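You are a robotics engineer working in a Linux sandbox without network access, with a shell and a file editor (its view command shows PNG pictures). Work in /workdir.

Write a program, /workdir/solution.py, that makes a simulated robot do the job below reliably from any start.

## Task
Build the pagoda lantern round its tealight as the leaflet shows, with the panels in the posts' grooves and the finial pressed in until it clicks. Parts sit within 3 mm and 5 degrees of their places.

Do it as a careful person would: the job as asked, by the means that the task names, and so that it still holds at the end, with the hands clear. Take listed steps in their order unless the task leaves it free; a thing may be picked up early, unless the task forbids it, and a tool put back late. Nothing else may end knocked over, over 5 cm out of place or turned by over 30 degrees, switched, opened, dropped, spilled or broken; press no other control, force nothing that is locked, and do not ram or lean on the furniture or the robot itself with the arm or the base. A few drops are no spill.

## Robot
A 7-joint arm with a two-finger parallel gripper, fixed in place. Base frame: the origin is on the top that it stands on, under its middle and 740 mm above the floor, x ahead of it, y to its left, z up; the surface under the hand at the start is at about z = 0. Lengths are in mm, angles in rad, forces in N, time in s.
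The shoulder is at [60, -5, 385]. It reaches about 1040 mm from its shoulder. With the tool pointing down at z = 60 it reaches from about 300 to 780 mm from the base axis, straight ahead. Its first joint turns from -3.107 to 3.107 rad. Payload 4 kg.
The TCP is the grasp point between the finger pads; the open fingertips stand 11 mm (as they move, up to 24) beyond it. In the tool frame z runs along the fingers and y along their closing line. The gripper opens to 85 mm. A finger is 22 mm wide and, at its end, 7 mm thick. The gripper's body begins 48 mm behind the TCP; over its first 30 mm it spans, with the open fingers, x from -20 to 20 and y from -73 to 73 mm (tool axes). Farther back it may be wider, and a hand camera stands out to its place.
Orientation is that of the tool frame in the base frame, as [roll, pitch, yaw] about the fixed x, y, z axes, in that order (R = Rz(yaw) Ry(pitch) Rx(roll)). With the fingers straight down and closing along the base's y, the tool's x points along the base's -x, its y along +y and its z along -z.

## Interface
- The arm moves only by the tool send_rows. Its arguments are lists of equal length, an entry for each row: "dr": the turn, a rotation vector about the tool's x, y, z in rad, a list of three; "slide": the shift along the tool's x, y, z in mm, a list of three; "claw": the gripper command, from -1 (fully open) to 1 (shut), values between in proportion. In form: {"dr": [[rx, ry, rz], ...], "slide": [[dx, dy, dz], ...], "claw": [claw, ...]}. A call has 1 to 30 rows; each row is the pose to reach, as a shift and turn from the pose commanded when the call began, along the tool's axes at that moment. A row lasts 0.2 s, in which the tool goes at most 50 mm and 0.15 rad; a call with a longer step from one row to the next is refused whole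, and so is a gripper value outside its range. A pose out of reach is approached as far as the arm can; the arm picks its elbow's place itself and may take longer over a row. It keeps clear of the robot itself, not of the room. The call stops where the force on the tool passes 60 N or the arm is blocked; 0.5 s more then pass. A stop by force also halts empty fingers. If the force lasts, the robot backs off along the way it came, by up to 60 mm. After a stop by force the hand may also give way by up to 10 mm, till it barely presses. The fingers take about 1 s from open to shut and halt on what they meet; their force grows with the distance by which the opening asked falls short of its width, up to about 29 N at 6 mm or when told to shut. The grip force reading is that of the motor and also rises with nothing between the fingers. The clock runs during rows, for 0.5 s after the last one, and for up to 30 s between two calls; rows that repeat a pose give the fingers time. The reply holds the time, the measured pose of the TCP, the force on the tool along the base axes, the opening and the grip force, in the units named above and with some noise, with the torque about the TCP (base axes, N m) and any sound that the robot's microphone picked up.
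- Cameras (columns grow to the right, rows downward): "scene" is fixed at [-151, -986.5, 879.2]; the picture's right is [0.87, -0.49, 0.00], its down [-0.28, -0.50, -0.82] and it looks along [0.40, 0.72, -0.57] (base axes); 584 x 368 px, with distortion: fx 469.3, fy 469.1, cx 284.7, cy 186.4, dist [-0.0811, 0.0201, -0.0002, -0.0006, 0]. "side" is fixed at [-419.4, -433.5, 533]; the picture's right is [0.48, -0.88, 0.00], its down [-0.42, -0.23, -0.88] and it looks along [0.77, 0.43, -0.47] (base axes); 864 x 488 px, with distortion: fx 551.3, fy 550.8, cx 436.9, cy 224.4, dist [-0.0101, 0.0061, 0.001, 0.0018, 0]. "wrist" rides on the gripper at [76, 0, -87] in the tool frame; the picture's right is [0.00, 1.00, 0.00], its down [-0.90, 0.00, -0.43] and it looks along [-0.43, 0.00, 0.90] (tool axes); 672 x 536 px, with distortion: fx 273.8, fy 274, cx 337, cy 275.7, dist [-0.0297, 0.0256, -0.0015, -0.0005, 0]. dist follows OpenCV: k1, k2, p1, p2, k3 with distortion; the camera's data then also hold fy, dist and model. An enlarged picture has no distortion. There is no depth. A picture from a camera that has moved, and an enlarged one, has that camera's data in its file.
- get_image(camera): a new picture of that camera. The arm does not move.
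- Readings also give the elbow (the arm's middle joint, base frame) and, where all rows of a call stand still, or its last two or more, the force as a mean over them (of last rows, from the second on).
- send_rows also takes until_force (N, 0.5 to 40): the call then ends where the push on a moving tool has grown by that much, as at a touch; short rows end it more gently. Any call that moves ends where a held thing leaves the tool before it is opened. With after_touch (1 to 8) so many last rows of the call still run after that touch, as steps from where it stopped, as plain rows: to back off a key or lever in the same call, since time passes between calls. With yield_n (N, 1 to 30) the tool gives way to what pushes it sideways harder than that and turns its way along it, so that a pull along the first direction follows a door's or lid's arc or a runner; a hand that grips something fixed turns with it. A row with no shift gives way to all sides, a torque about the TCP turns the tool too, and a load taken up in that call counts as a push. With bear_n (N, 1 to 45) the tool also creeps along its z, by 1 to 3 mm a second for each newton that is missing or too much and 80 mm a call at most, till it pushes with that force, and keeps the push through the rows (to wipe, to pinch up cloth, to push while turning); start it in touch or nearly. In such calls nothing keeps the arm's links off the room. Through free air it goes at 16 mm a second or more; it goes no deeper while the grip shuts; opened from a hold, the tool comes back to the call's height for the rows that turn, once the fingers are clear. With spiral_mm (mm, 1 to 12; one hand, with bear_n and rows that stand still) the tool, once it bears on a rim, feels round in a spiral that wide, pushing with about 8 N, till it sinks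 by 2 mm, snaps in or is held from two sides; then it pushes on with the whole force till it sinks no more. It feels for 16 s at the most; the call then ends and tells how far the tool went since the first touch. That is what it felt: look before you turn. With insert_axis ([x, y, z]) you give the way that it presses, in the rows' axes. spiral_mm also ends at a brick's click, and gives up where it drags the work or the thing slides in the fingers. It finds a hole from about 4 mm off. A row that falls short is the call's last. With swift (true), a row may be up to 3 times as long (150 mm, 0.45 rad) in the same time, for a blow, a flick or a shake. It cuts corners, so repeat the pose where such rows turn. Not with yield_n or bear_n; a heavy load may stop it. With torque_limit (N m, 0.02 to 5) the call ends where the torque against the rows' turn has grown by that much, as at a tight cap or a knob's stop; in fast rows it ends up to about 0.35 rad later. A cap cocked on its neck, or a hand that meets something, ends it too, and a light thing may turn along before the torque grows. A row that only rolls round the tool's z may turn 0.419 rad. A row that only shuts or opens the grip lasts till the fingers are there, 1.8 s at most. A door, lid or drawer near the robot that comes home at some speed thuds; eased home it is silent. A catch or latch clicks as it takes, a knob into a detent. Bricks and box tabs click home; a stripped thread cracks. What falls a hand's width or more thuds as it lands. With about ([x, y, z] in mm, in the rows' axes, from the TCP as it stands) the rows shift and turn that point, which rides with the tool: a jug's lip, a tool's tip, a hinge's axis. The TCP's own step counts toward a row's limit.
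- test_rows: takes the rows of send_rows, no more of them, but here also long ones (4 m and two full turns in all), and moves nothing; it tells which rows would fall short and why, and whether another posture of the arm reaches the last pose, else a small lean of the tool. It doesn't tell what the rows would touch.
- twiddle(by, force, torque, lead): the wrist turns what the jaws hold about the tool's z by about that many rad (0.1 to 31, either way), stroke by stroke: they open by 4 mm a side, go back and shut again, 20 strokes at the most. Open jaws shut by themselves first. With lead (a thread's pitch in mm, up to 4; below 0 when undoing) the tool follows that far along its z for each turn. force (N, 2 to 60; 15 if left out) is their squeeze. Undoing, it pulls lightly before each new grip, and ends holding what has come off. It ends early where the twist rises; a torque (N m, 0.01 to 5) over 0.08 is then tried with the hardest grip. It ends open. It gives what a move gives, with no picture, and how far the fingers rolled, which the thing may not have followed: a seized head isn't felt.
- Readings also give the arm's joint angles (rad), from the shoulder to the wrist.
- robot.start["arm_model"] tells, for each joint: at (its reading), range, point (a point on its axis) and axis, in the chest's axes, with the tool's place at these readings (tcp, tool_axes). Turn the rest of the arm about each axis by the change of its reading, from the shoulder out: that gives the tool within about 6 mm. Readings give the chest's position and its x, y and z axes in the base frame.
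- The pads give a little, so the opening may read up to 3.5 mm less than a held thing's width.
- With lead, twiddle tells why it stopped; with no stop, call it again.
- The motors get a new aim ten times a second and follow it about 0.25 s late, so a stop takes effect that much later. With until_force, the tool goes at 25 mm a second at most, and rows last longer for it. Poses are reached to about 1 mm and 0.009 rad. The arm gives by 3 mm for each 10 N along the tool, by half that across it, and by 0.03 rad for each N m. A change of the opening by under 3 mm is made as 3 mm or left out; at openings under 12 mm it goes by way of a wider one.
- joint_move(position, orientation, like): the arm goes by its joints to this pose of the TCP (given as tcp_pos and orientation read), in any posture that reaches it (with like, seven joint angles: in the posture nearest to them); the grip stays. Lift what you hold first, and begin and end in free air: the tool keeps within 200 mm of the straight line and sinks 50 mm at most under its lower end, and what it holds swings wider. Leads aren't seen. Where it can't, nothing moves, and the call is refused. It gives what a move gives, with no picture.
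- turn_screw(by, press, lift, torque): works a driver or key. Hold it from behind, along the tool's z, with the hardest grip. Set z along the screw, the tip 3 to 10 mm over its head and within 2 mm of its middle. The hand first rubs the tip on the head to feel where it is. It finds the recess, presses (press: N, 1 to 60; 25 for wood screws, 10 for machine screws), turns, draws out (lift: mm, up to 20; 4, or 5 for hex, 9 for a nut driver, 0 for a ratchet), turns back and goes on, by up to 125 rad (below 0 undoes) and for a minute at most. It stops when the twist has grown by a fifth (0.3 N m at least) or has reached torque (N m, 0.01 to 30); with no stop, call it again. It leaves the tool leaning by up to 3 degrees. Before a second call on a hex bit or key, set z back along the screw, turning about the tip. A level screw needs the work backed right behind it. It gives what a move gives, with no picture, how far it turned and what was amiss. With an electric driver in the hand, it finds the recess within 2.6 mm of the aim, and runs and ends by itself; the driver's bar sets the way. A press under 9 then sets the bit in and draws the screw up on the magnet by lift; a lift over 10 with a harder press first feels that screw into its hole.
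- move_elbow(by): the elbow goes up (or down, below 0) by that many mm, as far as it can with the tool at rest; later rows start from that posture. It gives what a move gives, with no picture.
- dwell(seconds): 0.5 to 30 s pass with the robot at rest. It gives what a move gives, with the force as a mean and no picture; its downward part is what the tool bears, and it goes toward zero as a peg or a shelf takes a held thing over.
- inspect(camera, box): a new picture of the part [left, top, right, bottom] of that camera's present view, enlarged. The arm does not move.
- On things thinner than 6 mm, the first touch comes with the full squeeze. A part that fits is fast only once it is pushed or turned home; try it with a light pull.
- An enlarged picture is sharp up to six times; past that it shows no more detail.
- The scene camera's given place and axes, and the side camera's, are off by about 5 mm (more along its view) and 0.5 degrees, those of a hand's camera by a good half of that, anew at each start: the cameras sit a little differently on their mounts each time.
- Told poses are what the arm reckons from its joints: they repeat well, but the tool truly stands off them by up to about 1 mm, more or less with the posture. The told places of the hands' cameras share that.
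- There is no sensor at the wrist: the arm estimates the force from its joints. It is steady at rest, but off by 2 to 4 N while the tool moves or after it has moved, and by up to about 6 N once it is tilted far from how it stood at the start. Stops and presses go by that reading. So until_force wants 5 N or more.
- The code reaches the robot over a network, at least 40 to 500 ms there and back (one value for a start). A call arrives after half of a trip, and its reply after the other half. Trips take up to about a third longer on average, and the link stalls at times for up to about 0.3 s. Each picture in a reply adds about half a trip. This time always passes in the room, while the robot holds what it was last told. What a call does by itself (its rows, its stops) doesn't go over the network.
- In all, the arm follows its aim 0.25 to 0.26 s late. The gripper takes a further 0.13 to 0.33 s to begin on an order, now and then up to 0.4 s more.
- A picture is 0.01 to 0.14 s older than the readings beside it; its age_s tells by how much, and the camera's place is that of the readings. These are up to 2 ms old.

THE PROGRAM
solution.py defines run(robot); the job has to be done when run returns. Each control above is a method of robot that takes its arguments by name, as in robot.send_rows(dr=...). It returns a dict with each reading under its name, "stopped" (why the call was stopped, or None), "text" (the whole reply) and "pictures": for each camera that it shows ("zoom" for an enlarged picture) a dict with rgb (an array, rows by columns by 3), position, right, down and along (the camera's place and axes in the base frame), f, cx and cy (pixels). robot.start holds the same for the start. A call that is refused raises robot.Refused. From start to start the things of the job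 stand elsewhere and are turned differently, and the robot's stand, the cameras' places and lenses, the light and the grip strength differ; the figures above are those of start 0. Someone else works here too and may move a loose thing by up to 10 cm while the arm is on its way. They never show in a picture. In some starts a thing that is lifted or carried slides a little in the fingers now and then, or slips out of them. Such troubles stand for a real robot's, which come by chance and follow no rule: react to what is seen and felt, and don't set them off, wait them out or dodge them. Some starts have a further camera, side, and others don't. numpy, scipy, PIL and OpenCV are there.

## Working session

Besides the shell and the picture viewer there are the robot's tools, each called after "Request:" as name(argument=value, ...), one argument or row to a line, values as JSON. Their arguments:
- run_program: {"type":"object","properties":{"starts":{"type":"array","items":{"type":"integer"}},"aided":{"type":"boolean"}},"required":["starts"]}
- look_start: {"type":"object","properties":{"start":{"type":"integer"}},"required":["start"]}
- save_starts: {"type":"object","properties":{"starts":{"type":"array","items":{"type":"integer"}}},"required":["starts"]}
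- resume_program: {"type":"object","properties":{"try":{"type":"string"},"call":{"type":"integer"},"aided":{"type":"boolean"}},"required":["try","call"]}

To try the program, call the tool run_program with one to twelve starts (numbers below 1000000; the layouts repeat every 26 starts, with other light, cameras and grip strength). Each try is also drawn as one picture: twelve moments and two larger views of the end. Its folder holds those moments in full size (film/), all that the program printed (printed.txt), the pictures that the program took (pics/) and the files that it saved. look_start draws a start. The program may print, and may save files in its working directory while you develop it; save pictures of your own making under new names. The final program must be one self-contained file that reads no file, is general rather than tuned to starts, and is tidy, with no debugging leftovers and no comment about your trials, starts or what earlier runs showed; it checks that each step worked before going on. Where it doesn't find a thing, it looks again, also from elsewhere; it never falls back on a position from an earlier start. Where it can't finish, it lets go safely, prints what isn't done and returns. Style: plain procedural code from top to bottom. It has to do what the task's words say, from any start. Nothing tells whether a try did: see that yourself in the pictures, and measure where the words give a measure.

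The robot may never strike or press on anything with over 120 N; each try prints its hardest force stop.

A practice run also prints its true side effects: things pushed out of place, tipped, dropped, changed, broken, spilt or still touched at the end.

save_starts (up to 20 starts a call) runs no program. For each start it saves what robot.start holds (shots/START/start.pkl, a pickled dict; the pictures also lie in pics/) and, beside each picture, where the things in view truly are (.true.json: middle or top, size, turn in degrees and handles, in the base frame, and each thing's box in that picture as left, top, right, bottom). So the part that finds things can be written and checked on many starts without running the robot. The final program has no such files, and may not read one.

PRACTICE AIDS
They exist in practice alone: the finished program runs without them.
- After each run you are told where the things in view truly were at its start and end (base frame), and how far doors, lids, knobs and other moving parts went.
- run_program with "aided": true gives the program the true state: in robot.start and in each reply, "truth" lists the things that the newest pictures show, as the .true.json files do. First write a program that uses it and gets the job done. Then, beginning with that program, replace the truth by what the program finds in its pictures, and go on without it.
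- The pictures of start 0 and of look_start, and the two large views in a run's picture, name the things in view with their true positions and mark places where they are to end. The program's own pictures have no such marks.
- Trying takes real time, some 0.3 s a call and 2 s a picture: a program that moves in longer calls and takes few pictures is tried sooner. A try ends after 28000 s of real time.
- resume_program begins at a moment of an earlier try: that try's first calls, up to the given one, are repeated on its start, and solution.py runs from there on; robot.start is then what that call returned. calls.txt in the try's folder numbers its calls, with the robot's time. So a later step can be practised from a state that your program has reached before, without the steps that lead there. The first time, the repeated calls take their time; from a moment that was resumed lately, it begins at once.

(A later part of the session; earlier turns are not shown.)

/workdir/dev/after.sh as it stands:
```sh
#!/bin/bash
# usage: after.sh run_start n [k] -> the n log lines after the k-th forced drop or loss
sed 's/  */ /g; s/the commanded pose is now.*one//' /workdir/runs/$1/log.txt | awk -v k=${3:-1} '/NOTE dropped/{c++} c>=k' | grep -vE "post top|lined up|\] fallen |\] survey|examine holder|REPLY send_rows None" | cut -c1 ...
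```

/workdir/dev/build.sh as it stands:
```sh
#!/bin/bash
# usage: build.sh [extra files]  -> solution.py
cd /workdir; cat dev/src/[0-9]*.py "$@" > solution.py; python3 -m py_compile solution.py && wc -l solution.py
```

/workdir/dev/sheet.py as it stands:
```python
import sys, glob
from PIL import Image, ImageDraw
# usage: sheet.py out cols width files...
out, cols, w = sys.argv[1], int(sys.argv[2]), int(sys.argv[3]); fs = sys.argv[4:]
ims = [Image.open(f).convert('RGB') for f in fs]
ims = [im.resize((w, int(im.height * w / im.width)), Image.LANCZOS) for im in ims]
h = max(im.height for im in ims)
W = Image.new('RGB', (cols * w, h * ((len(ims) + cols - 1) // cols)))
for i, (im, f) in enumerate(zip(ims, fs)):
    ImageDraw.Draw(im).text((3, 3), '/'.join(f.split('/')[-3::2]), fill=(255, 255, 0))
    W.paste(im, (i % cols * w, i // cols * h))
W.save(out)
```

```bash
cd /workdir && cat dev/src/50_arm.py; dev/build.sh
```

```text
# ---------------------------------------------------------------- the arm

SHOULDER, UPPER_ARM, FOREARM, HAND = np.array([60.0, 0.0, 385.0]), 421.0, 314.0, 309.5
FLIP, FINGER_BALLS = np.diag([1.0, -1.0, -1.0]), 32
FIRST_STEPS = np.pad([(0, 0, 0), (0, 0, 70), (0, 50, 0), (0, 0, 130), (0, -50, 0), (12, 20, 0), (-12, 20, 0)], ((0, 0), (0, 3)))


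def mast_turn(bow):
    """How far the first joint turns toward the mast with the upper arm bowed so far. Its head meets a high elbow."""
    return 1.22 + 0.26 * step_up(bow, 0.55, 0.85)


def posture(hands):
    """Joint angles in rad, the wrist's distance from the shoulder, and the elbow. The elbow is up;
    toward the mast the first joint stays behind and the forearm swings on."""
    wrist = hands[:, :3, 3] - HAND * hands[:, :3, 2] - SHOULDER
    span = norm(wrist)
    d = np.clip(span, 150, UPPER_ARM + FOREARM - 1)
    q = np.zeros((len(hands), 7))
    q[:, 3] = np.arccos((d * d - UPPER_ARM ** 2 - FOREARM ** 2) / (2 * UPPER_ARM * FOREARM))
    along = (UPPER_ARM + FOREARM * np.cos(q[:, 3])) * span / d
    bow = np.arccos(wrist[:, 2] / span) - np.arccos(along / span)
    q[:, 0] = np.minimum(np.arctan2(wrist[:, 1], wrist[:, 0]), mast_turn(bow))
    ahead = wrist[:, 0] * np.cos(q[:, 0]) + wrist[:, 1] * np.sin(q[:, 0])
    q[:, 1] = np.arctan2(ahead, wrist[:, 2]) - np.arccos(np.clip(along / np.hypot(ahead, wrist[:, 2]), -1, 1))
    upper_arm = Rotation.from_euler('ZY', q[:, :2])
    beyond = upper_arm.inv().apply(wrist)
    q[:, 2] = -np.arctan2(beyond[:, 1], beyond[:, 0])
    M = (upper_arm * Rotation.from_euler('ZY', q[:, 2:4] * (-1, 1))).inv().as_matrix() @ hands[:, :3, :3]
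    q[:, 4] = -np.arctan2(M[:, 1, 2], M[:, 0, 2])
    q[:, 5] = np.arccos(np.clip(M[:, 2, 2], -1, 1))
    q[:, 6] = -np.arctan2(-M[:, 2, 1], M[:, 2, 0])
    return q, span, SHOULDER + upper_arm.apply(UPPER_ARM * Z)


def slack(hands):
    """How far these poses are from the arm's limits, in mm or about that; below 0 is out of reach."""
    q, span, _ = posture(hands)
    bent = np.min([2.0 - q[:, 5], q[:, 5] - 0.2, 2.9 - np.abs(q[:, 6]), 2.3 - np.abs(q[:, 4])], axis=0)
    straight = np.minimum(0.7 - q[:, 5], 2.4 - np.abs(wrap(q[:, 4] + q[:, 6], 2 * np.pi)))
    angles = np.min([np.maximum(bent, np.minimum(straight, 0.1)), 2.1 + q[:, 0], 2 * (q[:, 1] - 0.08), 0.85 + q[:, 2]], axis=0)
    return np.min([span - 255, 728 - span, 100 * angles], axis=0)


def hand_balls(gap):
    """The hand as balls (x, y, z, radius) in the tool's frame; the fingers' ends come first."""
    tip, inner = fingertip(gap), gap / 2
    balls = [(x, s * (inner + 3.7), tip - z, 3.7) for s in (1, -1) for x in (-7.6, 0, 7.6) for z in (3.4, 13, 23, 33)]
    balls += [(x, s * (inner + 8), tip - z, 6) for s in (1, -1) for x in (-4, 4) for z in (14, 27)]
    for s in (1, -1):
        balls += [(x, s * (inner + y), tip - z, 11) for x in (-9, 9) for y, z in ((11, 46), (21, 50))]
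        balls += [(0, s * min(inner + 28, 54), -52, 21), (0, s * 50, -78, 22), (62, s * 25, -150, 26)]
    balls += [(0, 0, -68, 21), (0, 0, -105, 43), (80, 0, -100, 23), (52, 0, -112, 20), (-42, 0, -110, 20)]
    return np.array(balls + [(0, 0, z, 48) for z in (-145, -190, -235, -275, -HAND)])


def part_balls(name, grip):
    """A held part as small balls along the edges of its hull, in the tool's frame."""
    points = apply(grip, box_edges(hull(name), 32))
    return np.c_[points, np.zeros(len(points))]


def clearance(hands, balls, skip=()):
    """The least room of the hand's balls and the forearm at each of these poses."""
    elbow = posture(hands)[2]
    wrist = hands[:, :3, 3] - HAND * hands[:, :3, 2]
    points = balls[:, :3] @ hands[:, :3, :3].transpose(0, 2, 1) + hands[:, None, :3, 3]
    along = (elbow - SHOULDER)[:, None] / UPPER_ARM
    nearest = SHOULDER + along * np.clip(((points - SHOULDER) * along).sum(axis=2), 0, UPPER_ARM)[..., None]
    own = (norm(points - nearest) - balls[:, 3] - 55).min(axis=1)
    forearm = wrist[:, None] + np.linspace(0.2, 1, 5)[:, None] * (elbow - wrist)[:, None]
    room = room_at(np.concatenate([points, forearm], axis=1), np.r_[balls[:, 3], np.full(5, 50.0)], skip)
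    return np.minimum(room.min(axis=1), own)


def linkage(angles):
    """The tool's pose at these joint angles, which are told more finely than its orientation, and how
    it shifts and turns with each of them."""
    model, T, axes, points = S['model'], pose(z=SHOULDER[2]), [], []
    for axis, point, now, then in zip(model['axis'], np.array(model['point']), angles, model['at']):
        axes.append(T[:3, :3] @ axis)
        points.append(apply(T, point))
        T = T @ twist(np.r_[point, np.array(axis) * (now - then)]) @ pose(*-point)
    hand = pose(*apply(T, model['tcp']))
    hand[:3, :3] = Rotation.from_matrix(T[:3, :3] @ np.array(model['tool_axes']).T).as_matrix()
    return hand, np.hstack([np.cross(axes, hand[:3, 3] - points), axes]).T


def steer():
    """Draw the reckoned aim of the arm toward the hand: a little within the joints' play, else wholly."""
    d = untwist(inv(S['aim']) @ S['hand'])
    gains = 0.25 + 0.75 * np.array([step_up(norm(d[:3]), 0.9, 1.6), step_up(norm(d[3:]), 0.007, 0.014)])
    S['aim'] = S['aim'] @ twist(d * np.repeat(gains, 3))


def note(reply, passed=None):
    """Take in the readings after a move through these poses. Gives the reason if it was stopped."""
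    S['hand'] = linkage(reply['joint angles'])[0]
    S['hand'][:3, 3] = reply['tcp_pos']
    S['gap'], S['reply'] = reply['finger_gap'], reply
    S['clicked'] |= any(sound in str(reply.get('heard')) for sound in ('snap', 'click'))
    if passed is None:
        S['aim'] = S['hand']
    elif reply['stopped']:
        passed = np.concatenate([line(a, b, 0.5, 0.01) for a, b in zip([S['aim']] + passed, passed)])
        S['aim'] = passed[norm(passed[:, :3, 3] - S['hand'][:3, 3]).argmin()]
    else:
        S['aim'] = passed[-1]
    steer()
    return reply['stopped']


def follow(hands, **options):
    """Move through poses that lie a row apart and come to rest. Gives the reason if the move was stopped."""
    hands = list(hands) + [hands[-1]] * 3
    while hands:
        hands[:1] = line(S['aim'], hands[0], 45, 0.14)
        rows = np.array([untwist(inv(S['aim']) @ T) for T in hands[:30]])
        count = int(np.argmax(np.r_[norm(rows[:, 3:]) > 2.6, True]))
        reply = S['robot'].send_rows(dr=rows[:count, 3:].tolist(), slide=rows[:count, :3].tolist(),
                                     claw=[S['claw']] * count, **options)
        if note(reply, hands[:count]):
            return reply['stopped']
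        hands = hands[count:]
    return None


def line(start, end, step=30.0, turn=0.12):
    d = untwist(inv(start) @ end)
    count = int(max(1, np.ceil(norm(d[:3]) / step), np.ceil(norm(d[3:]) / turn)))
    return np.array([start @ twist(d * (k + 1) / count) for k in range(count)])


def go(end, step=30.0, **options):
    return follow(line(S['aim'], end, step), **options)


def set_gap(gap):
    """Ask for an opening and wait till the fingers are there or have met something."""
    S['claw'] = float(np.clip(1 - gap / 42.5, -1, 1))
    for _ in range(3):
        before = S['gap']
        follow([S['aim']])
        if abs(S['gap'] - gap) < 1.2 or abs(S['gap'] - before) < 0.3:
            break


def polar(T):
    """A pose as bearing and distance from the shoulder, height, two tilts and a spin."""
    bearing = heading(T[:3, 3] - SHOULDER)
    R = pose(yaw=-bearing)[:3, :3] @ T[:3, :3] @ FLIP
    swing = np.degrees(turn_between(Z, R[:, 2]))
    spin = heading(Rotation.from_rotvec(-swing, degrees=True).apply(R[:, 0]))
    return np.array([bearing, norm(T[:2, 3] - SHOULDER[:2]), T[2, 3], swing[0], swing[1], spin])


def from_polar(c):
    zero = np.zeros(len(c))
    turn = Rotation.from_rotvec(c[:, :1] * Z, degrees=True)
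    hands = np.tile(np.eye(4), (len(c), 1, 1))
    hands[:, :3, :3] = (turn * Rotation.from_rotvec(np.c_[c[:, 3:5], zero], degrees=True)
                        * Rotation.from_rotvec(c[:, 5:] * Z, degrees=True)).as_matrix() @ FLIP
    hands[:, :3, 3] = turn.apply(np.c_[c[:, 1], zero, c[:, 2]]) + SHOULDER * (1, 1, 0)
    return hands


def lifted(c, height, pull, keep):
    """That pose raised to the height, drawn in, with less tilt, and brought within reach."""
    c = np.r_[c[0], c[1] - pull, max(c[2], height), keep * c[3:5], c[5]]
    rise = c[2] + HAND * np.cos(np.radians(norm(c[3:5]))) - SHOULDER[2]
    behind = HAND * np.sin(np.radians(c[4]))
    c[1] = np.clip(c[1] + behind, 290 + 75 * step_up(rise, 150, 330), np.sqrt(705 ** 2 - rise ** 2)) - behind
    return c


def path_through(stops):
    rows = [stops[0][None]]
    for a, b in zip(stops, stops[1:]):
        d = b - a
        shift = norm(np.r_[np.radians(d[0]) * max(a[1], b[1]), d[1:3]])
        turn = abs(d[0] + d[5]) + np.radians(max(norm(a[3:5]), norm(b[3:5]))) * abs(d[0]) + norm(d[3:5])
        count = int(np.ceil(max(shift / 32, turn / 7, abs(d[0]) / 7, abs(d[5]) / 7)))
        rows.append(a + d * np.arange(1, count + 1)[:, None] / max(count, 1))
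    return from_polar(np.vstack(rows))


def best_path(options, ends, balls, skip):
    """The first of these lists of stops that keeps ample room, else the best one, and its rating.
    Near the journey's ends a path may be as tight as they are."""
    tight, least = clearance(ends, balls, skip), min(0, slack(ends)[0]) - 1
    best, best_rating = None, -np.inf
    for stops in options:
        hands = path_through(stops)
        if slack(hands).min() < least:
            continue
        fine = np.concatenate([hands, hands[1:]])
        fine[len(hands):, :3, 3] = (hands[1:, :3, 3] + hands[:-1, :3, 3]) / 2
        room = clearance(fine, balls, skip)
        wanted = (tight + 0.15 * norm(fine[:, None, :3, 3] - ends[:, :3, 3])).min(axis=1)
        rating = (room - np.minimum(wanted, 22)).min()
        if rating > best_rating and (room > np.minimum(wanted - 3, 2)).all():
            best, best_rating = stops, rating
        if best_rating > -3:
            break
    return best, best_rating


def ways_up(T, height):
    """Lists of stops that lead from a pose up to the height, with a first step aside or back along the fingers."""
    c = polar(T)
    back = np.array([polar(T @ pose(z=-distance)) for distance in (0, 50, 100, 160)])
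    back[:, 5] = np.unwrap(back[:, 5], period=360)
    starts = [[c, c + step] for step in FIRST_STEPS] + [list(back[:count]) for count in (2, 3, 4)]
    return [stops + [lifted(stops[-1], height, pull, keep)] for stops in starts for pull in (0, 100, 200)
            for keep in (0, 1)[:1 + (norm(c[3:5]) > 8)]]


def route(start, end, balls, skip=()):
    """A path of rows between two poses that keeps clear of everything, or None."""
    a, b, ends = polar(start), polar(end), np.array([start, end])
    lowest = 150 + (balls[:, 2] + balls[:, 3]).max()
    direct = norm(start[:3, 3] - end[:3, 3]) < 130 or min(a[2], b[2]) > lowest
    best, best_rating = best_path([[a, b]] * bool(direct), ends, balls, skip)
    for height in np.arange(lowest, lowest + 190, 45):
        if best_rating > -3:
            break
        up, down = (best_path(ways_up(T, height), ends, balls, skip)[0] for T in ends)
        if up and down:
            detours = [[]] + [[lifted(c, height, pull, 0) for c in (up[-1], down[-1])] for pull in (0, 100, 200, 300)]
            stops, rating = best_path([up + detour + down[::-1] for detour in detours], ends, balls, skip)
            if rating > best_rating:
                best, best_rating = stops, rating
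    return path_through(best)[1:] if best else None


def load_balls():
    """The balls of the hand as it is now, with what it holds, and the things that they leave out."""
    held = S['held']
    if held is None:
        return hand_balls(max(S['gap'], 42.5 * (1 - S['claw']))), ()
    return np.vstack([hand_balls(S['gap']), part_balls(held['name'], S['grip'])]), (held,)


def straighten():
    """Take the usual posture by a joint move that ends where the hand is. False if that is refused."""
    try:
        note(S['robot'].joint_move(position=S['reply']['tcp_pos'], like=posture(S['hand'][None])[0][0].tolist(),
                                   orientation=Rotation.from_matrix(S['hand'][:3, :3]).as_euler('xyz').tolist()))
    except S['robot'].Refused:
        return False
    return True


def turn_left(angles):
    """How far the first joint may still turn toward the mast."""
    return mast_turn(angles[1]) + 0.14 - angles[0]


def mind_elbow():
    """Bring the elbow away from the mast, or back up over the hand."""
    if turn_left(S['reply']['joint angles']) < 0.08 and clearance(S['hand'][None], *load_balls())[0] > 20:
        straighten()
    for _ in range(2):
        turn, _, swing = S['reply']['joint angles'][:3]
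        if swing > (0.3 if turn > 1.2 else 0.5) or (swing < -0.5 and turn < 0.8):
            try:
                note(S['robot'].move_elbow(by=250), [S['aim']])
            except S['robot'].Refused:
                break


def safe_rows(hands):
    """How many of these poses the arm can pass, moving its joints as little as it can, before its
    elbow swings toward the mast."""
    angles = np.array(S['reply']['joint angles'])
    for count, hand in enumerate(np.repeat(hands, 2, axis=0)):
        T, motion = linkage(angles)
        angles += np.linalg.pinv(motion) @ np.r_[hand[:3, 3] - T[:3, 3], untwist(hand @ inv(T))[3:]]
        if turn_left(angles) < 0:
            return max(count // 2, 1)
    return len(hands)


def travel(end):
    """Go to a pose by a clear route. False if there is none or the arm did not get there.
    The elbow swings out as the hand spins, so it is minded before the descent and near the mast."""
    hands = route(S['hand'], end, *load_balls())
    if hands is None or not len(hands):
        return hands is not None
    descent = len(hands) - int(np.argmax(hands[::-1, 2, 3] > hands[:, 2, 3].max() - 1))
    for leg in np.split(hands, [descent] if descent < len(hands) - 2 else []):
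        while len(leg):
            count = safe_rows(leg)
            if follow(leg[:count]):
                return False
            mind_elbow()
            leg = leg[count:]
    return norm(S['hand'][:3, 3] - end[:3, 3]) < 10


def draw_in():
    """From where the hand stands at first, go up and inward, unwind the wrist and straighten the arm."""
    here, wrist = polar(S['hand']), np.degrees(S['reply']['joint angles'][6])
    here[5] = wrist + wrap(here[5] - wrist)
    there = np.r_[np.clip(here[0], -50, 50), 400, max(here[2], 380), 0, 0, np.clip(here[5], -110, 110)]
    follow(path_through([here, there])[1:])
    if not straighten():
        mind_elbow()
2094 solution.py
```

```bash
cd /workdir && W=170 dev/after.sh 042_start24 70 1
```

```text
[225 504 47] NOTE dropped ('panel', 2) 0.49 [ 553. -144. 250.]
[225 504 47] LOST panel [ 553.4 -143.7 250.1 179.83 -0.08 -51.07] true ([593.0, -148.0, 57.0], 135.0, 0, [8.0, 106.0])
[239 535 51] examine panel [ 595. -147.5 135. ] -> [ 593.31 -148.21 5.99 -0.02 0.09 135. ] 0.98
[242 538 52] examine panel [462.5 -32.5 157.5] -> [ 467.63 -47.76 8.05 -0.11 -0.08 -171.68] 0.15
[245 542 54] examine panel [ 415. -172.5 157.5] -> [ 419.72 -166.18 7.95 0.13 0.03 118.45] 0.33
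[246 542 55] examine panel [462.5 -85. 97.5] -> [ 446.59 -105.08 7.92 -0.22 -1.26 69.31] 0.32
[247 542 56] examine panel [ 430. -297.5 37.5] -> [ 428.09 -288.57 8.62 -0.09 0.95 39.46] 0.27
[248 542 57] examine panel [ 432.5 -135. 157.5] -> [ 421.47 -142.25 7.99 -1.14 0.21 139.41] 0.31
[248 542 57] confirm panel [ 593.31 -148.21 5.99 -0.02 0.09 135. ] 0.9
[248 542 68] FOUND panel [ 449.49 -104.81 0.47 89.96 -0.42 -110.38] 89.96 0.8 [403.56 -87.75 0.5 ] true ([404.0, -88.0, 2.0], 69.0, 90, [0.0, 3.0])
[248 542 68] plan panel cost 2.23 pick [-16. 553. 105. 0. -0. -29.] place [ 8. 499. 253. -0. -0. -80.]
[252 566 69] take panel [ 592.54 -147.12 6.83 -0.09 -0.35 134.93] moved [ 1.31 -0.22 0.85] 0.95 true ([593.0, -148.0, 57.0], 135.0, 0, [8.0, 106.0])
[256 574 69] gap 2.9 33.5 [ 0.46 -0.14 -0.13]
[259 581 70] held panel [-0.16 0.04 0.75] [-0.02 0.49 0.01] 0.99 [0.99 0.9 0.9 0.75 0.99]
[259 581 70] base plinth [512.52 58.15 -0.05 -0.18 0.01 18.18] [-0.09 -0.6 0.31] 0.95
[263 596 70] lowered [-0.15 -0.94 -0.27] [-0.19 0.05 -0.06] False [-1.4, -0.3, 4.6]
[266 600 71] placed panel [-0.34 -0.15 -0.14 0.07 -0.01 -0.13] 0.99 true ([555.0, 72.0, 73.0], 108.0, 0, [24.0, 122.0])
[275 616 75] plan panel cost 39.29 pick [-13. 289. 16. -42. -40. -47.] place [ 7. 427. 241. -7. 31. 12.]
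[275 616 75] plan panel cost 39.28 pick [-16. 301. 16. -40. -42. -44.] place [ 7. 427. 223. -7. 31. 12.]
[275 616 75] plan panel cost 54.72 pick [-24. 294. 17. 37. -27. 54.] place [ 7. 428. 239. -9. 43. 11.]
[275 616 75] plan panel cost 54.29 pick [-21. 305. 17. 36. -29. 51.] place [ 7. 428. 221. -9. 43. 11.]
[275 616 75] plan panel cost 39.29 pick [-13. 289. 16. -42. -40. -47.] place [ 7. 427. 241. -7. 31. 12.]
[275 616 75] plan panel cost 39.28 pick [-16. 301. 16. -40. -42. -44.] place [ 7. 427. 223. -7. 31. 12.]
[275 616 76] plan panel cost 54.72 pick [-24. 294. 17. 37. -27. 54.] place [ 7. 428. 239. -9. 43. 11.]
[275 616 76] plan panel cost 54.29 pick [-21. 305. 17. 36. -29. 51.] place [ 7. 428. 221. -9. 43. 11.]
[275 616 76] plan panel cost 24.38 pick [-14. 316. 15. 2. 22. -7.] place [-13. 288. 46. 16. 15. -47.]
[275 616 76] plan panel cost 22.34 pick [-14. 332. 15. 1. 16. -7.] place [-16. 300. 46. 11. 11. -44.]
[275 616 76] plan panel cost 21.17 pick [-15. 384. 15. 1. 16. -6.] place [-22. 339. 46. 10. 13. -38.]
[275 616 76] plan panel cost 21.17 pick [-15. 366. 15. 1. 16. -6.] place [-20. 325. 46. 10. 12. -40.]
[280 630 77] take panel [ 357.66 -70.61 1.16 -90.02 -0.04 -110.65] moved [-0.07 -0.63 0. ] 0.93 true ([404.0, -88.0, 2.0], 69.0, 90, [0.0, 3.0])
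[284 637 77] gap 78.3 38.3 [-0.44 -0.45 -0.79]
[287 642 78] held panel [0.53 0.06 0.07] [-0.14 0.08 0.37] 0.99 [0.99 0.99 0.32 0.45 0.99]
[288 646 78] set down 0.12
[290 650 78] plan panel cost 39.29 pick [-13. 289. 16. -42. -40. -47.] place [ 7. 427. 241. -7. 31. 12.]
[290 650 78] plan panel cost 39.28 pick [-16. 301. 16. -40. -42. -44.] place [ 7. 427. 223. -7. 31. 12.]
[299 684 78] take panel [ 384.61 -142.79 1.07 90.7 0.04 -149.72] moved [ 0.09 -0.43 -0.36] 0.95 true ([360.0, -101.0, 2.0], 30.0, 90, [0.0, 3.0])
[303 692 78] gap 78.3 36.5 [ 1.29 -0.18 -1.14]
[308 701 79] NO ROUTE to place [ -1. 375. 222. -0. 4. -9.]
[313 711 80] held panel [-0.92 0.06 -0.15] [-0.1 -0.27 0.01] 1.0 [1. 1. 0.41 0.38 1. ]
[314 716 80] set down -1.1
[324 732 81] lantern [512.74 58.77 -0.32 -0.18 0.04 18.18] 0.69
[324 732 81] plan panel cost 45.84 pick [ 34. 459. 16. -48. 33. -124.] place [ 7. 427. 241. -7. 31. 11.]
[324 732 81] plan panel cost 44.82 pick [ 32. 450. 16. -49. 31. -122.] place [ 7. 427. 223. -7. 31. 11.]
[331 747 82] take panel [439.8 170.65 1. 90.41 0.1 179.91] moved [ 0.2 -0.5 -0.35] 0.79 true ([439.0, 220.0, 2.0], 0.0, 90, [0.0, 3.0])
[335 754 82] gap 78.3 38.7 [ 0.94 -0.31 -1.76]
[340 765 82] NO ROUTE to place [ 10. 391. 223. -0. 1. -10.]
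[345 775 83] held panel [-0.53 0.02 0.01] [-0.04 -0.27 -0.21] 0.99 [0.99 1. 0.4 0.38 0.99]
[346 780 83] set down -0.91
[356 796 85] lantern [512.86 58.39 -0.26 -0.18 0.06 18.16] 0.71
[356 796 85] plan panel cost 45.88 pick [ 34. 459. 16. -48. 33. -124.] place [ 7. 427. 241. -7. 31. 11.]
[356 796 85] plan panel cost 44.86 pick [ 32. 450. 16. -49. 31. -122.] place [ 7. 427. 223. -7. 31. 11.]
[363 811 86] take panel [439.93 171.42 0.8 90.29 0.09 179.98] moved [ 0.07 -0.7 0.42] 0.89 true ([440.0, 221.0, 2.0], 0.0, 90, [0.0, 3.0])
[367 819 86] gap 78.3 38.2 [ 1.18 -0.38 -1.28]
[372 829 86] NO ROUTE to place [ 10. 391. 222. 0. 1. -10.]
[377 839 87] held panel [-0.63 0. 0.01] [-0.03 -0.25 -0.05] 0.99 [0.99 1. 0.41 0.36 0.99]
[378 844 87] set down -0.98
[388 861 89] lantern [512.96 58.68 -0.21 -0.19 0.09 18.16] 0.71
[388 861 89] plan panel cost 45.94 pick [ 34. 459. 16. -48. 33. -124.] place [ 7. 428. 241. -7. 31. 11.]
[388 861 89] plan panel cost 44.92 pick [ 32. 450. 16. -49. 31. -122.] place [ 7. 428. 223. -7. 31. 11.]
[395 875 89] take panel [439.51 171.28 0.86 90.33 0.11 179.64] moved [ 0.49 -0.64 0.28] 0.88 true ([440.0, 221.0, 2.0], 0.0, 90, [0.0, 3.0])
[399 883 89] gap 78.3 38.3 [ 1.39 0.12 -1.09]
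[404 893 89] NO ROUTE to place [ 10. 392. 223. -0. 1. -9.]
[409 903 90] held panel [-0.37 0.05 -0.1 ] [-0.09 -0.05 0.29] 1.0 [1. 1. 0.41 0.36 1. ]
[410 907 90] set down -1.02
[420 924 92] lantern [512.92 58.76 -0.22 -0.2 0.11 18.16] 0.72
[420 924 92] plan panel cost 45.97 pick [ 34. 459. 16. -48. 33. -124.] place [ 7. 428. 241. -7. 31. 11.]
[420 924 92] plan panel cost 44.94 pick [ 32. 450. 16. -49. 31. -122.] place [ 7. 428. 223. -7. 31. 11.]
[427 939 93] take panel [439.58 171.81 0.62 90.24 0.09 179.72] moved [ 0.42 -0.88 0.81] 0.95 true ([440.0, 221.0, 2.0], 0.0, 90, [0.0, 3.0])
[431 947 93] gap 78.3 38.3 [ 1.45 -0.11 -1.24]
[436 957 93] NO ROUTE to place [ 10. 392. 223. 0. 1. -10.]
```

```bash
cd /workdir && sed 's/  */ /g' runs/042_start24/log.txt | awk -F'[][ ]' '$2>=299 && $2<=313' | cut -c1-400 | head -20; awk '$1>=303 && $1<=309' runs/042_start24/joints.txt; sed -n '305,310p' runs/042_start24/calls.txt | cut -c1-400
```

```text
[299 684 78] take panel [ 384.61 -142.79 1.07 90.7 0.04 -149.72] moved [ 0.09 -0.43 -0.36] 0.95 true ([360.0, -101.0, 2.0], 30.0, 90, [0.0, 3.0])
[303 692 78] gap 78.3 36.5 [ 1.29 -0.18 -1.14]
[305 694 79] REPLY send_rows None {'out of reach, approached as far as the arm can': 'row 19 (row 19: joint 5, 7 at its end (1 is at the shoulder); short by 7.0 mm and 0.087 rad)'}
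[306 698 79] REPLY send_rows None {'out of reach, approached as far as the arm can': 'row 1 (row 1: joint 5, 7 at its end (1 is at the shoulder); short by 6.0 mm and 0.122 rad)'}
[307 699 79] REPLY send_rows None {'out of reach, approached as far as the arm can': 'row 2 (row 2: joint 5, 7 at its end (1 is at the shoulder); short by 7.0 mm and 0.122 rad)'}
[308 700 79] REPLY send_rows None {'out of reach, approached as far as the arm can': 'row 2 (row 2: joint 5, 7 at its end (1 is at the shoulder); short by 9.0 mm and 0.105 rad)'}
[308 701 79] NO ROUTE to place [ -1. 375. 222. -0. 4. -9.]
[313 711 80] held panel [-0.92 0.06 -0.15] [-0.1 -0.27 0.01] 1.0 [1. 1. 0.41 0.38 1. ]
303 send_rows [350. -82.  16.] [0.86 1.51 0.1  2.36 1.82 0.9  2.26] 78.3 36.5
304 send_rows [350. -83.  31.] [0.85 1.47 0.1  2.39 1.82 0.9  2.26] 78.3 36.4
305 send_rows [428. -19. 222.] [ 0.05  0.4   0.14  2.04  3.05 -0.7   3.06] 78.3 36.6
306 send_rows [428. -16. 222.] [ 0.06  0.41  0.14  2.03  3.06 -0.72  3.06] 78.3 36.5
307 send_rows [430. -10. 222.] [ 0.08  0.43  0.14  2.    3.07 -0.76  3.05] 78.3 36.6
308 send_rows [435.  -5. 222.] [ 0.11  0.45  0.16  1.95  3.06 -0.81  3.06] 78.3 36.6
309 send_rows [448.  49. 221.] [ 0.3   0.45  0.23  1.97  3.   -0.74  2.66] 78.3 36.2
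305 698.4 s send_rows
306 699.1 s send_rows
307 700.1 s send_rows
308 701.1 s send_rows
309 703.3 s send_rows
310 708.9 s send_rows
```

```bash
cd /workdir && W=150 dev/after.sh 042_start2 45 1
```

```text
[208 475 44] NOTE dropped ('panel', 0) 0.26 [559. 254. 224.]
[208 475 44] LOST panel [558.6 253.9 224.4 179.87 2.22 44.53] true ([501.0, 310.0, 57.0], -135.0, 0, [8.0, 106.0])
[223 509 48] examine panel [580. 390. 45.] -> [579.7 389.83 6.02 0.25 -0.14 44.94] 1.0
[224 509 48] examine panel [635. 332.5 45. ] -> [637.25 332.14 6.75 -0.42 -0.06 45. ] 0.98
[225 509 49] examine panel [500. 310. 45.] -> [501.85 311.59 7.56 0. -1.22 44.95] 0.97
[228 514 50] examine panel [557.5 87.5 120. ] -> [574.1 84.82 7.88 -1.1 0.05 126.31] 0.5
[229 514 51] examine panel [490. 185. 82.5] -> [495.48 160.49 7.97 0.79 -0.8 49.25] 0.36
[230 514 52] examine panel [442.5 145. 157.5] -> [441.58 166.38 8. -0.83 -0.4 123.61] 0.47
[233 521 53] examine panel [610. 300. 60.] -> [618.38 314.75 8.09 -0.02 0.18 44.85] 0.62
[233 521 53] confirm panel [579.7 389.83 6.02 0.25 -0.14 44.94] 0.81
[233 521 53] confirm panel [637.25 332.14 6.75 -0.42 -0.06 45. ] 0.88
[233 521 54] confirm panel [501.85 311.59 7.56 0. -1.22 44.95] 0.89
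[233 521 54] confirm panel [618.38 314.75 8.09 -0.02 0.18 44.85] 0.4
[233 521 66] FOUND panel [ 484.1 165.32 5.95 76.22 -8.02 -108.19] 76.36 0.89 [439.39 181.73 17.5 ] true ([440.0, 182.0, 18.0], 72.0, 104, [0.0, 36.0])
[233 521 66] plan panel cost 6.3 pick [ 37. 650. 105. 0. 0. 8.] place [ 26. 369. 253. -0. 0. 75.]
[233 521 66] plan panel cost 6.51 pick [ 30. 666. 106. -0. -0. 15.] place [ 26. 369. 253. -0. 0. 75.]
[233 521 66] plan panel cost 5.44 pick [ 35. 541. 107. -1. 8. 10.] place [ 20. 319. 253. 1. 9. -9.]
[233 521 66] plan panel cost 62.75 pick [ 23. 444. 25. 13. 26. 137.] place [ 18. 315. 232. 75. -9. -97.]
[233 521 67] plan panel cost 59.07 pick [ 24. 431. 25. 14. 26. 135.] place [ 18. 315. 215. 75. -10. -97.]
[237 543 67] take panel [500.73 310.21 8.05 0.09 -1.33 44.86] moved [-1.76 -0.18 0.52] 0.78 true ([501.0, 310.0, 57.0], -135.0, 0, [8.0, 106.0])
[241 551 67] gap 2.7 25.0 [ 0.38 -0.44 -0.51]
[244 558 68] held panel [ 0.05 -0.02 -0.04] [ 0.14 0.23 -0.29] 0.76 [0.76 0.76 0.76 0.58 0.83]
[244 558 68] base plinth [348.76 152.98 0.2 -0.03 -0.02 11.12] [0.1 0.14 0.05] 0.88
[248 573 69] lowered [0.45 0.18 0.42] [ 0.16 -0.34 -0.14] True [0.3, 0.2, 3.1]
[251 577 69] placed panel [-0.11 0.13 0.84 -0.09 0.05 -0.09] 0.97 true ([356.0, 110.0, 73.0], -169.0, 0, [24.0, 122.0])
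[251 577 69] plan panel cost 6.28 pick [ 37. 650. 105. 0. 0. 8.] place [ 26. 369. 253. -0. 0. 75.]
[251 577 69] plan panel cost 6.5 pick [ 30. 666. 106. -0. -0. 15.] place [ 26. 369. 253. -0. 0. 75.]
[251 577 69] plan panel cost 65.5 pick [ 23. 444. 25. 13. 26. 137.] place [ 33. 337. 232. 70. -28. -112.]
[251 577 69] plan panel cost 62.99 pick [ 24. 431. 25. 14. 26. 135.] place [ 33. 338. 215. 70. -29. -112.]
[254 584 70] take panel [579.31 388.48 6.78 0.1 0.05 44.88] moved [-1.23 -0.68 0.77] 0.93 true ([581.0, 390.0, 57.0], -135.0, 0, [8.0, 106.0])
[258 592 70] gap 2.7 24.6 [ 0.17 -0.48 0.62]
[262 600 71] held panel [-0.49 0.12 1.06] [0.35 0.71 0.45] 0.78 [0.78 0.67 0.6 0.59 0.78]
[262 600 71] base plinth [348.06 153.38 0.29 -0.05 -0.02 11.08] [-0.6 0.53 0.09] 0.94
[266 614 72] lowered [ 0.33 -0.18 2.42] [ 0.13 -0.06 0.15] True [0.7, -0.6, 1.8]
[267 616 72] lowered [ 0.12 -0.63 2.42] [ 0.07 -0.1 -0.05] True [0.7, -0.8, 2.3]
[270 620 72] placed panel [ 0.01 0.07 -0. -0.41 -0. 0.21] 0.73 true ([391.0, 162.0, 83.0], -79.0, 1, [34.0, 132.0])
[270 620 72] plan panel cost 7.85 pick [ 30. 666. 106. -0. -0. 15.] place [ 35. 342. 253. -0. 0. -24.]
[270 620 72] plan panel cost 65.49 pick [ 23. 444. 25. 13. 26. 137.] place [ 33. 337. 232. 70. -28. -112.]
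[270 620 72] plan panel cost 62.38 pick [ 24. 431. 25. 14. 26. 135.] place [ 33. 338. 215. 70. -29. -112.]
[273 626 73] take panel [636.12 332.61 7.33 0.07 0.19 44.84] moved [-0.46 1.13 0.59] 0.94 true ([637.0, 333.0, 57.0], -135.0, 0, [8.0, 106.0])
[277 634 73] gap 2.7 24.8 [ 0.27 -0.06 -0.22]
[280 641 74] held panel [-0.12 0.05 0.82] [ 0.14 0.19 -0.11] 0.75 [0.75 0.67 0.66 0.59 0.76]
[280 641 74] base plinth [348.4 153.14 0.64 -0.1 -0.01 11.13] [ 0.29 -0.3 0.35] 0.89
[284 656 75] lowered [ 0.02 0.37 -0.51] [-0.1 0.22 -0.07] True [0.9, -1.2, 2.7]
[287 660 75] placed panel [ 0.39 0.03 -0.42 -0.05 0.15 -0.14] 0.99 true ([341.0, 197.0, 73.0], -169.0, 0, [24.0, 122.0])
```

```bash
cd /workdir && for d in runs/0[1-4]*_start*; do if [ -f $d/log.txt ] && ! grep -q "NOTE dropped" $d/log.txt; then grep -B6 "LOST" $d/log.txt | grep -E "LOST|\] take|\] gap|REPLY" | sed 's/  */ /g' | cut -c1-120 | sed "s|^|$(basename $d) |"; fi; done | head -70
```

```text
018_start25 [254 633 43] take large roof [200.21 -0.29 -1.01 -0.02 -0.02 -1.21] moved [ 0.01 0.82 -0.31] 0.9 true ([200.0, -1.0, 27.
018_start25 [257 640 43] gap 54.0 43.0 [-0.22 0.25 -0.61]
018_start25 [259 642 43] REPLY send_rows stopped in row 3: the held thing left the tool; the commanded pose is now the measured one 
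018_start25 [259 644 43] LOST large roof [ 264.1 -0.7 154.8 -179.96 18.87 -1.37] true ([211.0, -2.0, 27.0], -92.0, 0, [0.0, 54.0])
019_start3 [88 225 27] take tealight [ 132.68 -457.21 -0.14 -0.07 -0.07 0. ] moved [-0.34 0.43 -0.18] 0.8 true ([133.0, -457.0, 17.
019_start3 [91 233 27] gap 36.0 33.3 [ 0.07 0.06 -0.44]
019_start3 [93 235 27] REPLY send_rows stopped in row 4: the held thing left the tool; the commanded pose is now the measured one {
019_start3 [93 237 27] LOST tealight [ 131.8 -455.7 154.1 -179.73 1.81 -89.85] true ([97.0, -454.0, 19.0], -169.0, 90, [-1.0, 39.0]
023_start7 [217 495 33] take panel [185.33 435.54 6.98 0.02 0.1 90.04] moved [-0.02 0.59 0.06] 0.99 true ([185.0, 436.0, 57.0], -90
023_start7 [221 504 33] gap 2.9 38.3 [ 0.89 0.07 -0.27]
023_start7 [222 504 33] REPLY send_rows stopped in row 10: the held thing left the tool; the commanded pose is now the measured one
023_start7 [222 506 33] LOST panel [ 185. 435.7 136.3 -179.52 -0.32 90.1 ] true ([186.0, 436.0, 57.0], -90.0, 1, [8.0, 106.0])
027_start14 [220 498 33] take panel [265.34 636.43 7.27 0.06 -0.17 89.76] moved [ 0.16 -0.38 0.08] 0.96 true ([265.0, 636.0, 57.0], 
027_start14 [224 507 33] gap 3.0 32.6 [ 0.73 -0.14 0.11]
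027_start14 [225 507 33] REPLY send_rows stopped in row 11: the held thing left the tool; the commanded pose is now the measured one
027_start14 [225 510 33] LOST panel [ 265.1 636.2 136.4 -179.56 -0.07 89.77] true ([265.0, 636.0, 57.0], -90.0, 0, [8.0, 106.0])
027_start17 [143 314 30] take post [344.77 388.94 6.54 0.67 0.02 0.36] moved [ 0.88 -0.67 -1.48] 0.91 true ([345.0, 389.0, 66.0], -9
027_start17 [147 323 30] gap 16.1 31.8 [ 0.13 -0.33 -0.15]
027_start17 [149 326 30] REPLY send_rows stopped in row 4: the held thing left the tool; the commanded pose is now the measured one 
027_start17 [149 328 30] LOST post [344.7 389.5 263.3 179.83 0.26 90.47] true ([353.0, 371.0, 75.0], -90.0, 21, [17.0, 133.0])
030_start11 [264 560 45] take panel [164.44 472.96 7.77 0.13 -0.14 89.9 ] moved [-0.65 0.94 0.25] 0.88 true ([165.0, 474.0, 57.0], -
030_start11 [268 568 45] gap 2.7 34.5 [-0.06 0.03 -0. ]
030_start11 [269 568 45] REPLY send_rows stopped in row 10: the held thing left the tool; the commanded pose is now the measured one
030_start11 [269 570 45] LOST panel [164.5 474.2 136.6 179.98 8.08 89.95] true ([166.0, 473.0, 57.0], -90.0, 0, [8.0, 106.0])
035_start28 [290 663 52] take large roof [427.28 -51.25 -0.59 -0.1 0.03 49.97] moved [-0.49 -0.13 -0.59] 0.96 true None
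035_start28 [294 672 52] gap 54.0 37.8 [ 0.24 -0.33 -0.55]
035_start28 [296 674 52] REPLY send_rows stopped in row 4: the held thing left the tool; the commanded pose is now the measured one 
035_start28 [296 675 52] LOST large roof [ 428.1 -52.9 167.6 -179.81 2.85 -40.18] true None
035_start29 [252 560 50] take large roof [ 152.02 -187.5 -0.84 0.04 -0. 49. ] moved [-0.06 0.04 -0.81] 0.84 true None
035_start29 [256 568 50] gap 54.0 33.5 [ 0.18 -0.34 -0.32]
035_start29 [258 570 52] REPLY send_rows stopped in row 4: the held thing left the tool; the commanded pose is now the measured one 
035_start29 [258 574 52] LOST large roof [ 179.1 -237.9 184. -179.9 9.98 -41.03] true None
035_start37 [447 1094 70] take finial [ 279.91 239.98 16.33 -179.96 75. 89.45] moved [-0.19 -0.09 0.6 ] 0.84 true None
035_start37 [451 1105 70] gap 21.2 33.0 [ 0.02 0.36 -0.47]
035_start37 [453 1107 70] REPLY send_rows stopped in row 5: the held thing left the tool; the commanded pose is now the measured one
035_start37 [453 1110 70] LOST finial [ 317. 238.9 119.1 -179.99 -41.74 89.48] true None
035_start46 [323 753 57] take large roof [284.24 156.02 -0.29 0.04 0.11 16.41] moved [ 0.54 -0.42 -0.3 ] 0.97 true None
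035_start46 [327 761 57] gap 53.9 29.5 [0. 0.07 0.02]
035_start46 [328 761 57] REPLY send_rows stopped in row 6: the held thing left the tool; the commanded pose is now the measured one 
035_start46 [328 763 57] LOST large roof [ 284.4 156. 77.8 -179.96 -0.02 -73.78] true None
036_start49 [261 614 49] take large roof [306.21 148.29 -0.37 0.04 0.07 55.37] moved [ 0.06 -0.31 -0.77] 0.95 true None
036_start49 [265 623 49] gap 54.1 34.3 [0.28 0.62 0.44]
036_start49 [267 625 49] REPLY send_rows stopped in row 6: the held thing left the tool; the commanded pose is now the measured one 
036_start49 [267 628 49] LOST large roof [ 312.7 143.5 212.3 -179.96 -0.09 139.23] true None
036_start59 [321 801 54] REPLY send_rows stopped in row 1: the held thing left the tool; the commanded pose is now the measured one 
036_start59 [323 811 54] LOST small roof [321. 137.7 268.7 177.18 4.85 15.93] true None
036_start66 [409 902 64] take finial [ 298.42 -249.86 16.97 -179.94 75.03 28.92] moved [-0.54 0.43 -0.58] 0.57 true None
036_start66 [413 911 64] gap 21.6 43.3 [ 0.31 0.15 -0.26]
036_start66 [416 920 65] REPLY send_rows stopped in row 18: the held thing left the tool; the commanded pose is now the measured one
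036_start66 [416 924 65] LOST finial [309. 243.5 319.6 179.99 0.36 105.55] true None
```

```bash
cd /workdir && W=150 dev/after.sh 042_start2 75 1 | tail -n 30 | grep -v "plan panel"; echo ======; W=150 dev/after.sh 042_start3 200 1 | grep -v "plan panel" | grep -v "examine panel" | head -30
```

```text
======
[209 515 45] NOTE dropped ('panel', 1) 0.73 [468. 132. 252.]
[209 515 45] LOST panel [468.2 131.6 251.7 179.91 -0.09 19.52] true ([557.0, 184.0, 57.0], -135.0, 2, [8.0, 106.0])
[244 585 56] confirm panel [556.38 184.79 5.82 0.04 -0.07 45.04] 0.85
[244 585 56] confirm panel [631.43 256.76 8.11 0.1 0.2 45.05] 0.38
[244 585 68] FOUND panel [451.91 168.88 2.28 -74.8 4.62 164.31] 74.85 0.85 [438.13 123.64 15.09] true ([438.0, 123.0, 16.0], 164.0, 76, [0.0, 33.0])
[244 585 74] FOUND panel [ 568.14 -185.5 39.8 -70.97 -70.51 -10.92] 83.75 0.64 [ 562.13 -137.16 45.13] true ([473.0, 19.0, 73.0], -90.0, 0, [24.0, 122
[248 616 75] take panel [557.75 182.2 6.02 -1.74 -0.19 45.09] moved [-0.87 -2.8 0.2 ] 0.75 true ([557.0, 184.0, 57.0], -135.0, 2, [8.0, 106.0])
[252 626 75] gap 2.7 27.5 [-0.22 -0.08 0.22]
[255 632 76] held panel [-0.34 -0.12 -3.61] [-0.1 -0.02 -0.11] 0.89 [0.89 0.86 0.78 0.7 0.83]
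[255 632 77] base plinth [429.27 20.25 -0.36 -0.01 -0. -0.07] [ 0.91 -0.28 0.66] 0.93
[258 643 77] lowered [ 0.19 0.14 99.54] [ 0.19 -0.24 -0.09] True [2.7, -0.4, -0.3]
[258 643 77] MISSED panel 99.54 feeling
[261 648 79] held panel [ 0.01 -0.05 -0.27] [-0.03 -0.18 -0.08] 0.86 [0.86 0.86 0.7 0.62 0.87 0.86 0.86]
[261 648 79] base plinth [428.99 20.35 -0.35 -0.05 -0.02 -0.05] [-0.28 0.09 0.01] 0.93
[265 665 80] lowered [-0.15 0.1 -0.05] [-0.14 0.08 -0.08] True [2.0, 0.4, 0.5]
[268 670 80] placed panel [ 0.21 -0.06 -0.09 0.17 0.1 -0.07] 0.99 true ([429.0, 64.0, 73.0], 180.0, 0, [24.0, 122.0])
[273 683 80] take panel [423.81 77.54 26.96 104.1 4.71 164.07] moved [ 0.35 -1.12 -0.7 ] 0.95 true ([438.0, 123.0, 16.0], 164.0, 76, [0.0, 33.0])
[277 693 80] gap 78.5 31.8 [-0.16 0.37 -0.43]
[280 704 81] held panel [0.16 0.33 0.38] [0.16 0.24 0.04] 0.83 [0.83 0.71 0.71 0.53 0.82]
[283 717 82] lowered [-0.03 -0.36 39.11] [-0.31 -0.03 -0.36] False [2.2, 1.4, 3.5]
[286 722 82] placed panel [-0.09 0. 0.03 -0. 0.11 -0.03] 1.0 true ([428.0, -24.0, 73.0], 180.0, 180, [24.0, 122.0])
[294 745 83] END rss 469
```

```bash
cd /workdir && W=150 dev/after.sh 042_start6 200 1 | grep -v "plan panel" | grep -v "examine panel" | head -40; echo =====;  W=150 dev/after.sh 042_start0 200 2 | grep -v "examine " | head -24
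```

```text
[249 579 53] NOTE dropped ('panel', 3) 0.81 [365. 123. 251.]
[249 579 53] LOST panel [365.1 123.2 251.4 179.99 -0.04 88.66] true ([392.0, 109.0, 73.0], -85.0, 0, [24.0, 122.0])
[269 622 66] FOUND panel [327.03 414.28 40.89 54.7 -43.09 -52.99] 65.04 0.62 [283.46 405.65 61.56] true ([345.0, 148.0, 73.0], -174.0, 0, [24.0, 122.0
[284 678 67] take panel [326.3 411.96 41.07 54.7 -43.38 -59.01] moved [ 1.15 -1.82 1.13] 0.1 true ([345.0, 148.0, 73.0], -174.0, 0, [24.0, 122.0])
[421 1028 127] confirm panel [105.05 690.3 7.87 -1.36 0.18 135.43] 0.13
[555 1424 222] END rss 535
=====
[358 894 116] NOTE dropped ('large roof', 0) 0.43 [310. 166. 258.]
[358 894 116] LOST large roof [ 309.8 165.9 258.2 -179.88 3.76 53.62] true ([259.0, 283.0, 27.0], -135.0, 180, [0.0, 54.0])
[498 1346 241] END rss 548
```

```bash
cd /workdir && W=150 dev/after.sh 042_start2 200 1 | grep -v "plan panel" | sed -n '32,60p'; ls runs/042_start6 | head -30; python3 dev/sheet.py out/a.png 2 640 runs/042_start6/film/$(ls runs/042_start6/film | tail -n 1) runs/042_start3/film/$(ls runs/042_start3/film | tail -n 1) runs/042_start0/film/$(ls runs/042_start0/film | tail -n 1) runs/042_start2/film/$(ls runs/042_start2/film | tail -n 1)
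```

```text
[284 656 75] lowered [ 0.02 0.37 -0.51] [-0.1 0.22 -0.07] True [0.9, -1.2, 2.7]
[287 660 75] placed panel [ 0.39 0.03 -0.42 -0.05 0.15 -0.14] 0.99 true ([341.0, 197.0, 73.0], -169.0, 0, [24.0, 122.0])
[303 692 83] take panel [ 394.01 198.23 29.28 -104.02 -7.75 -107.94] moved [ 0.15 -0.03 -0.71] 0.95 true ([440.0, 182.0, 18.0], 72.0, 104, [0.0, 36.0]
[307 700 83] gap 78.3 29.5 [ 0.2 -0.63 -0.74]
[313 716 84] held panel [-0.07 0.14 0.46] [ 0.07 0.04 -0.24] 0.8 [0.8 0.8 0.58 0.04 0.81]
[314 720 84] set down 1.1
[320 730 84] take panel [310.79 339.61 2.18 90.96 -0. 90.27] moved [-0.39 0.68 -0.21] 0.89 true ([359.0, 340.0, 2.0], -90.0, 90, [0.0, 3.0])
[324 737 84] gap 78.3 29.5 [ 0.69 -0.03 -1.45]
[328 748 85] held panel [ 0.16 -0.07 -1.14] [-0.16 -0.05 0.13] 0.94 [0.94 0.94 0.59 0.49 0.94]
[331 759 86] lowered [ 0.37 -0.31 58.49] [-0.07 0.06 -0.29] False [0.0, 1.1, 2.9]
[334 763 86] placed panel [ 1.16 0.54 6.96 -3.9 -3.29 8.95] 0.53 true ([306.0, 148.0, 86.0], 103.0, 179, [36.0, 136.0])
[338 773 87] take panel [304.72 142.21 31.8 -4.22 -3.4 -74.67] moved [ 0.97 -1.58 0.05] 0.74 true ([306.0, 148.0, 86.0], 103.0, 179, [36.0, 136.0])
[342 782 87] gap 3.1 24.4 [ 0. 0.8 -0.56]
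[345 788 88] held panel [-5.57 0.29 14.62] [-0.18 -0.16 0.07] 0.94 [0.57 0.6 0.6 0.6 0.94]
[345 788 88] base plinth [347.62 153.23 0.89 -0.11 -0.01 10.85] [-0.75 0.24 0.25] 0.89
[348 795 88] lowered [ -0.03 0.8 108.67] [-0.06 -0.22 0.93] True [1.5, -0.7, 2.4]
[348 795 88] MISSED panel 108.67 feeling
[351 800 89] held panel [ 3.1 -0.19 0.4 ] [ 0.08 0.12 -0.1 ] 0.65 [0.66 0.67 0.66 0.58 0.7 0.65 0.72]
[351 800 90] base plinth [347.15 153.08 1.03 -0.09 -0.04 10.98] [-0.49 -0.07 0.14] 0.89
[355 815 90] lowered [0.09 0.33 0.29] [-0.03 0.02 0.06] True [0.4, -0.4, 3.2]
[358 819 90] placed panel [ 0.56 0.1 2.07 -0.29 -0.25 -0.05] 0.97 true ([305.0, 144.0, 73.0], 101.0, 180, [24.0, 122.0])
[358 819 91] plan large roof cost 7.79 pick [ -8. 371. 64. 4. 7. -32.] place [ 28. 327. 213. 2. 8. -17.]
[364 832 91] take large roof [426.53 -50.62 -0.07 -0.07 0.03 50.04] moved [-0. -0.44 -0.59] 0.91 true ([426.0, -51.0, 27.0], 50.0, 0, [0.0, 54.0])
[368 839 91] gap 54.0 29.8 [ 0.24 -0.2 0.07]
[371 846 92] held large roof [ 0.12 0.02 -0.02] [ 0.05 -0.17 -0.12] 0.9 [0.9 0.9 0.39 0.39 0.9 ]
[371 846 92] base plinth [349.16 152.88 1.13 -0.1 -0.04 12.82] [ 1.93 -0.58 0.1 ] 0.67
[374 856 92] lowered [ 0.47 0.26 -1.03] [-0.03 -0.04 -0.1 ] True [1.3, -0.5, -0.1]
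[377 860 93] placed large roof [ 0.43 0.09 -1.18 0.13 -0.02 -0.21] 0.96 true ([349.0, 153.0, 144.0], 103.0, 0, [117.0, 171.0])
[377 860 93] plan upper storey cost 4.76 pick [-71. 453. 50. -0. -0. 33.] place [ 28. 327. 242. -0. 0. -15.]
calls.txt
film
film.png
fits.pkl
joints.txt
log.txt
pics
printed.txt
solution.py
state_1_90.pkl.gz
state_2_112.pkl.gz
state_3_129.pkl.gz
state_4_146.pkl.gz
state_5_169.pkl.gz
state_6_187.pkl.gz
state_7_204.pkl.gz
state_8_221.pkl.gz
state_9_239.pkl.gz
state_scene_262.pkl.gz
state_scene_314.pkl.gz
state_scene_390.pkl.gz
state_scene_410.pkl.gz
state_scene_429.pkl.gz
state_scene_502.pkl.gz
state_scene_525.pkl.gz
state_scene_544.pkl.gz
```

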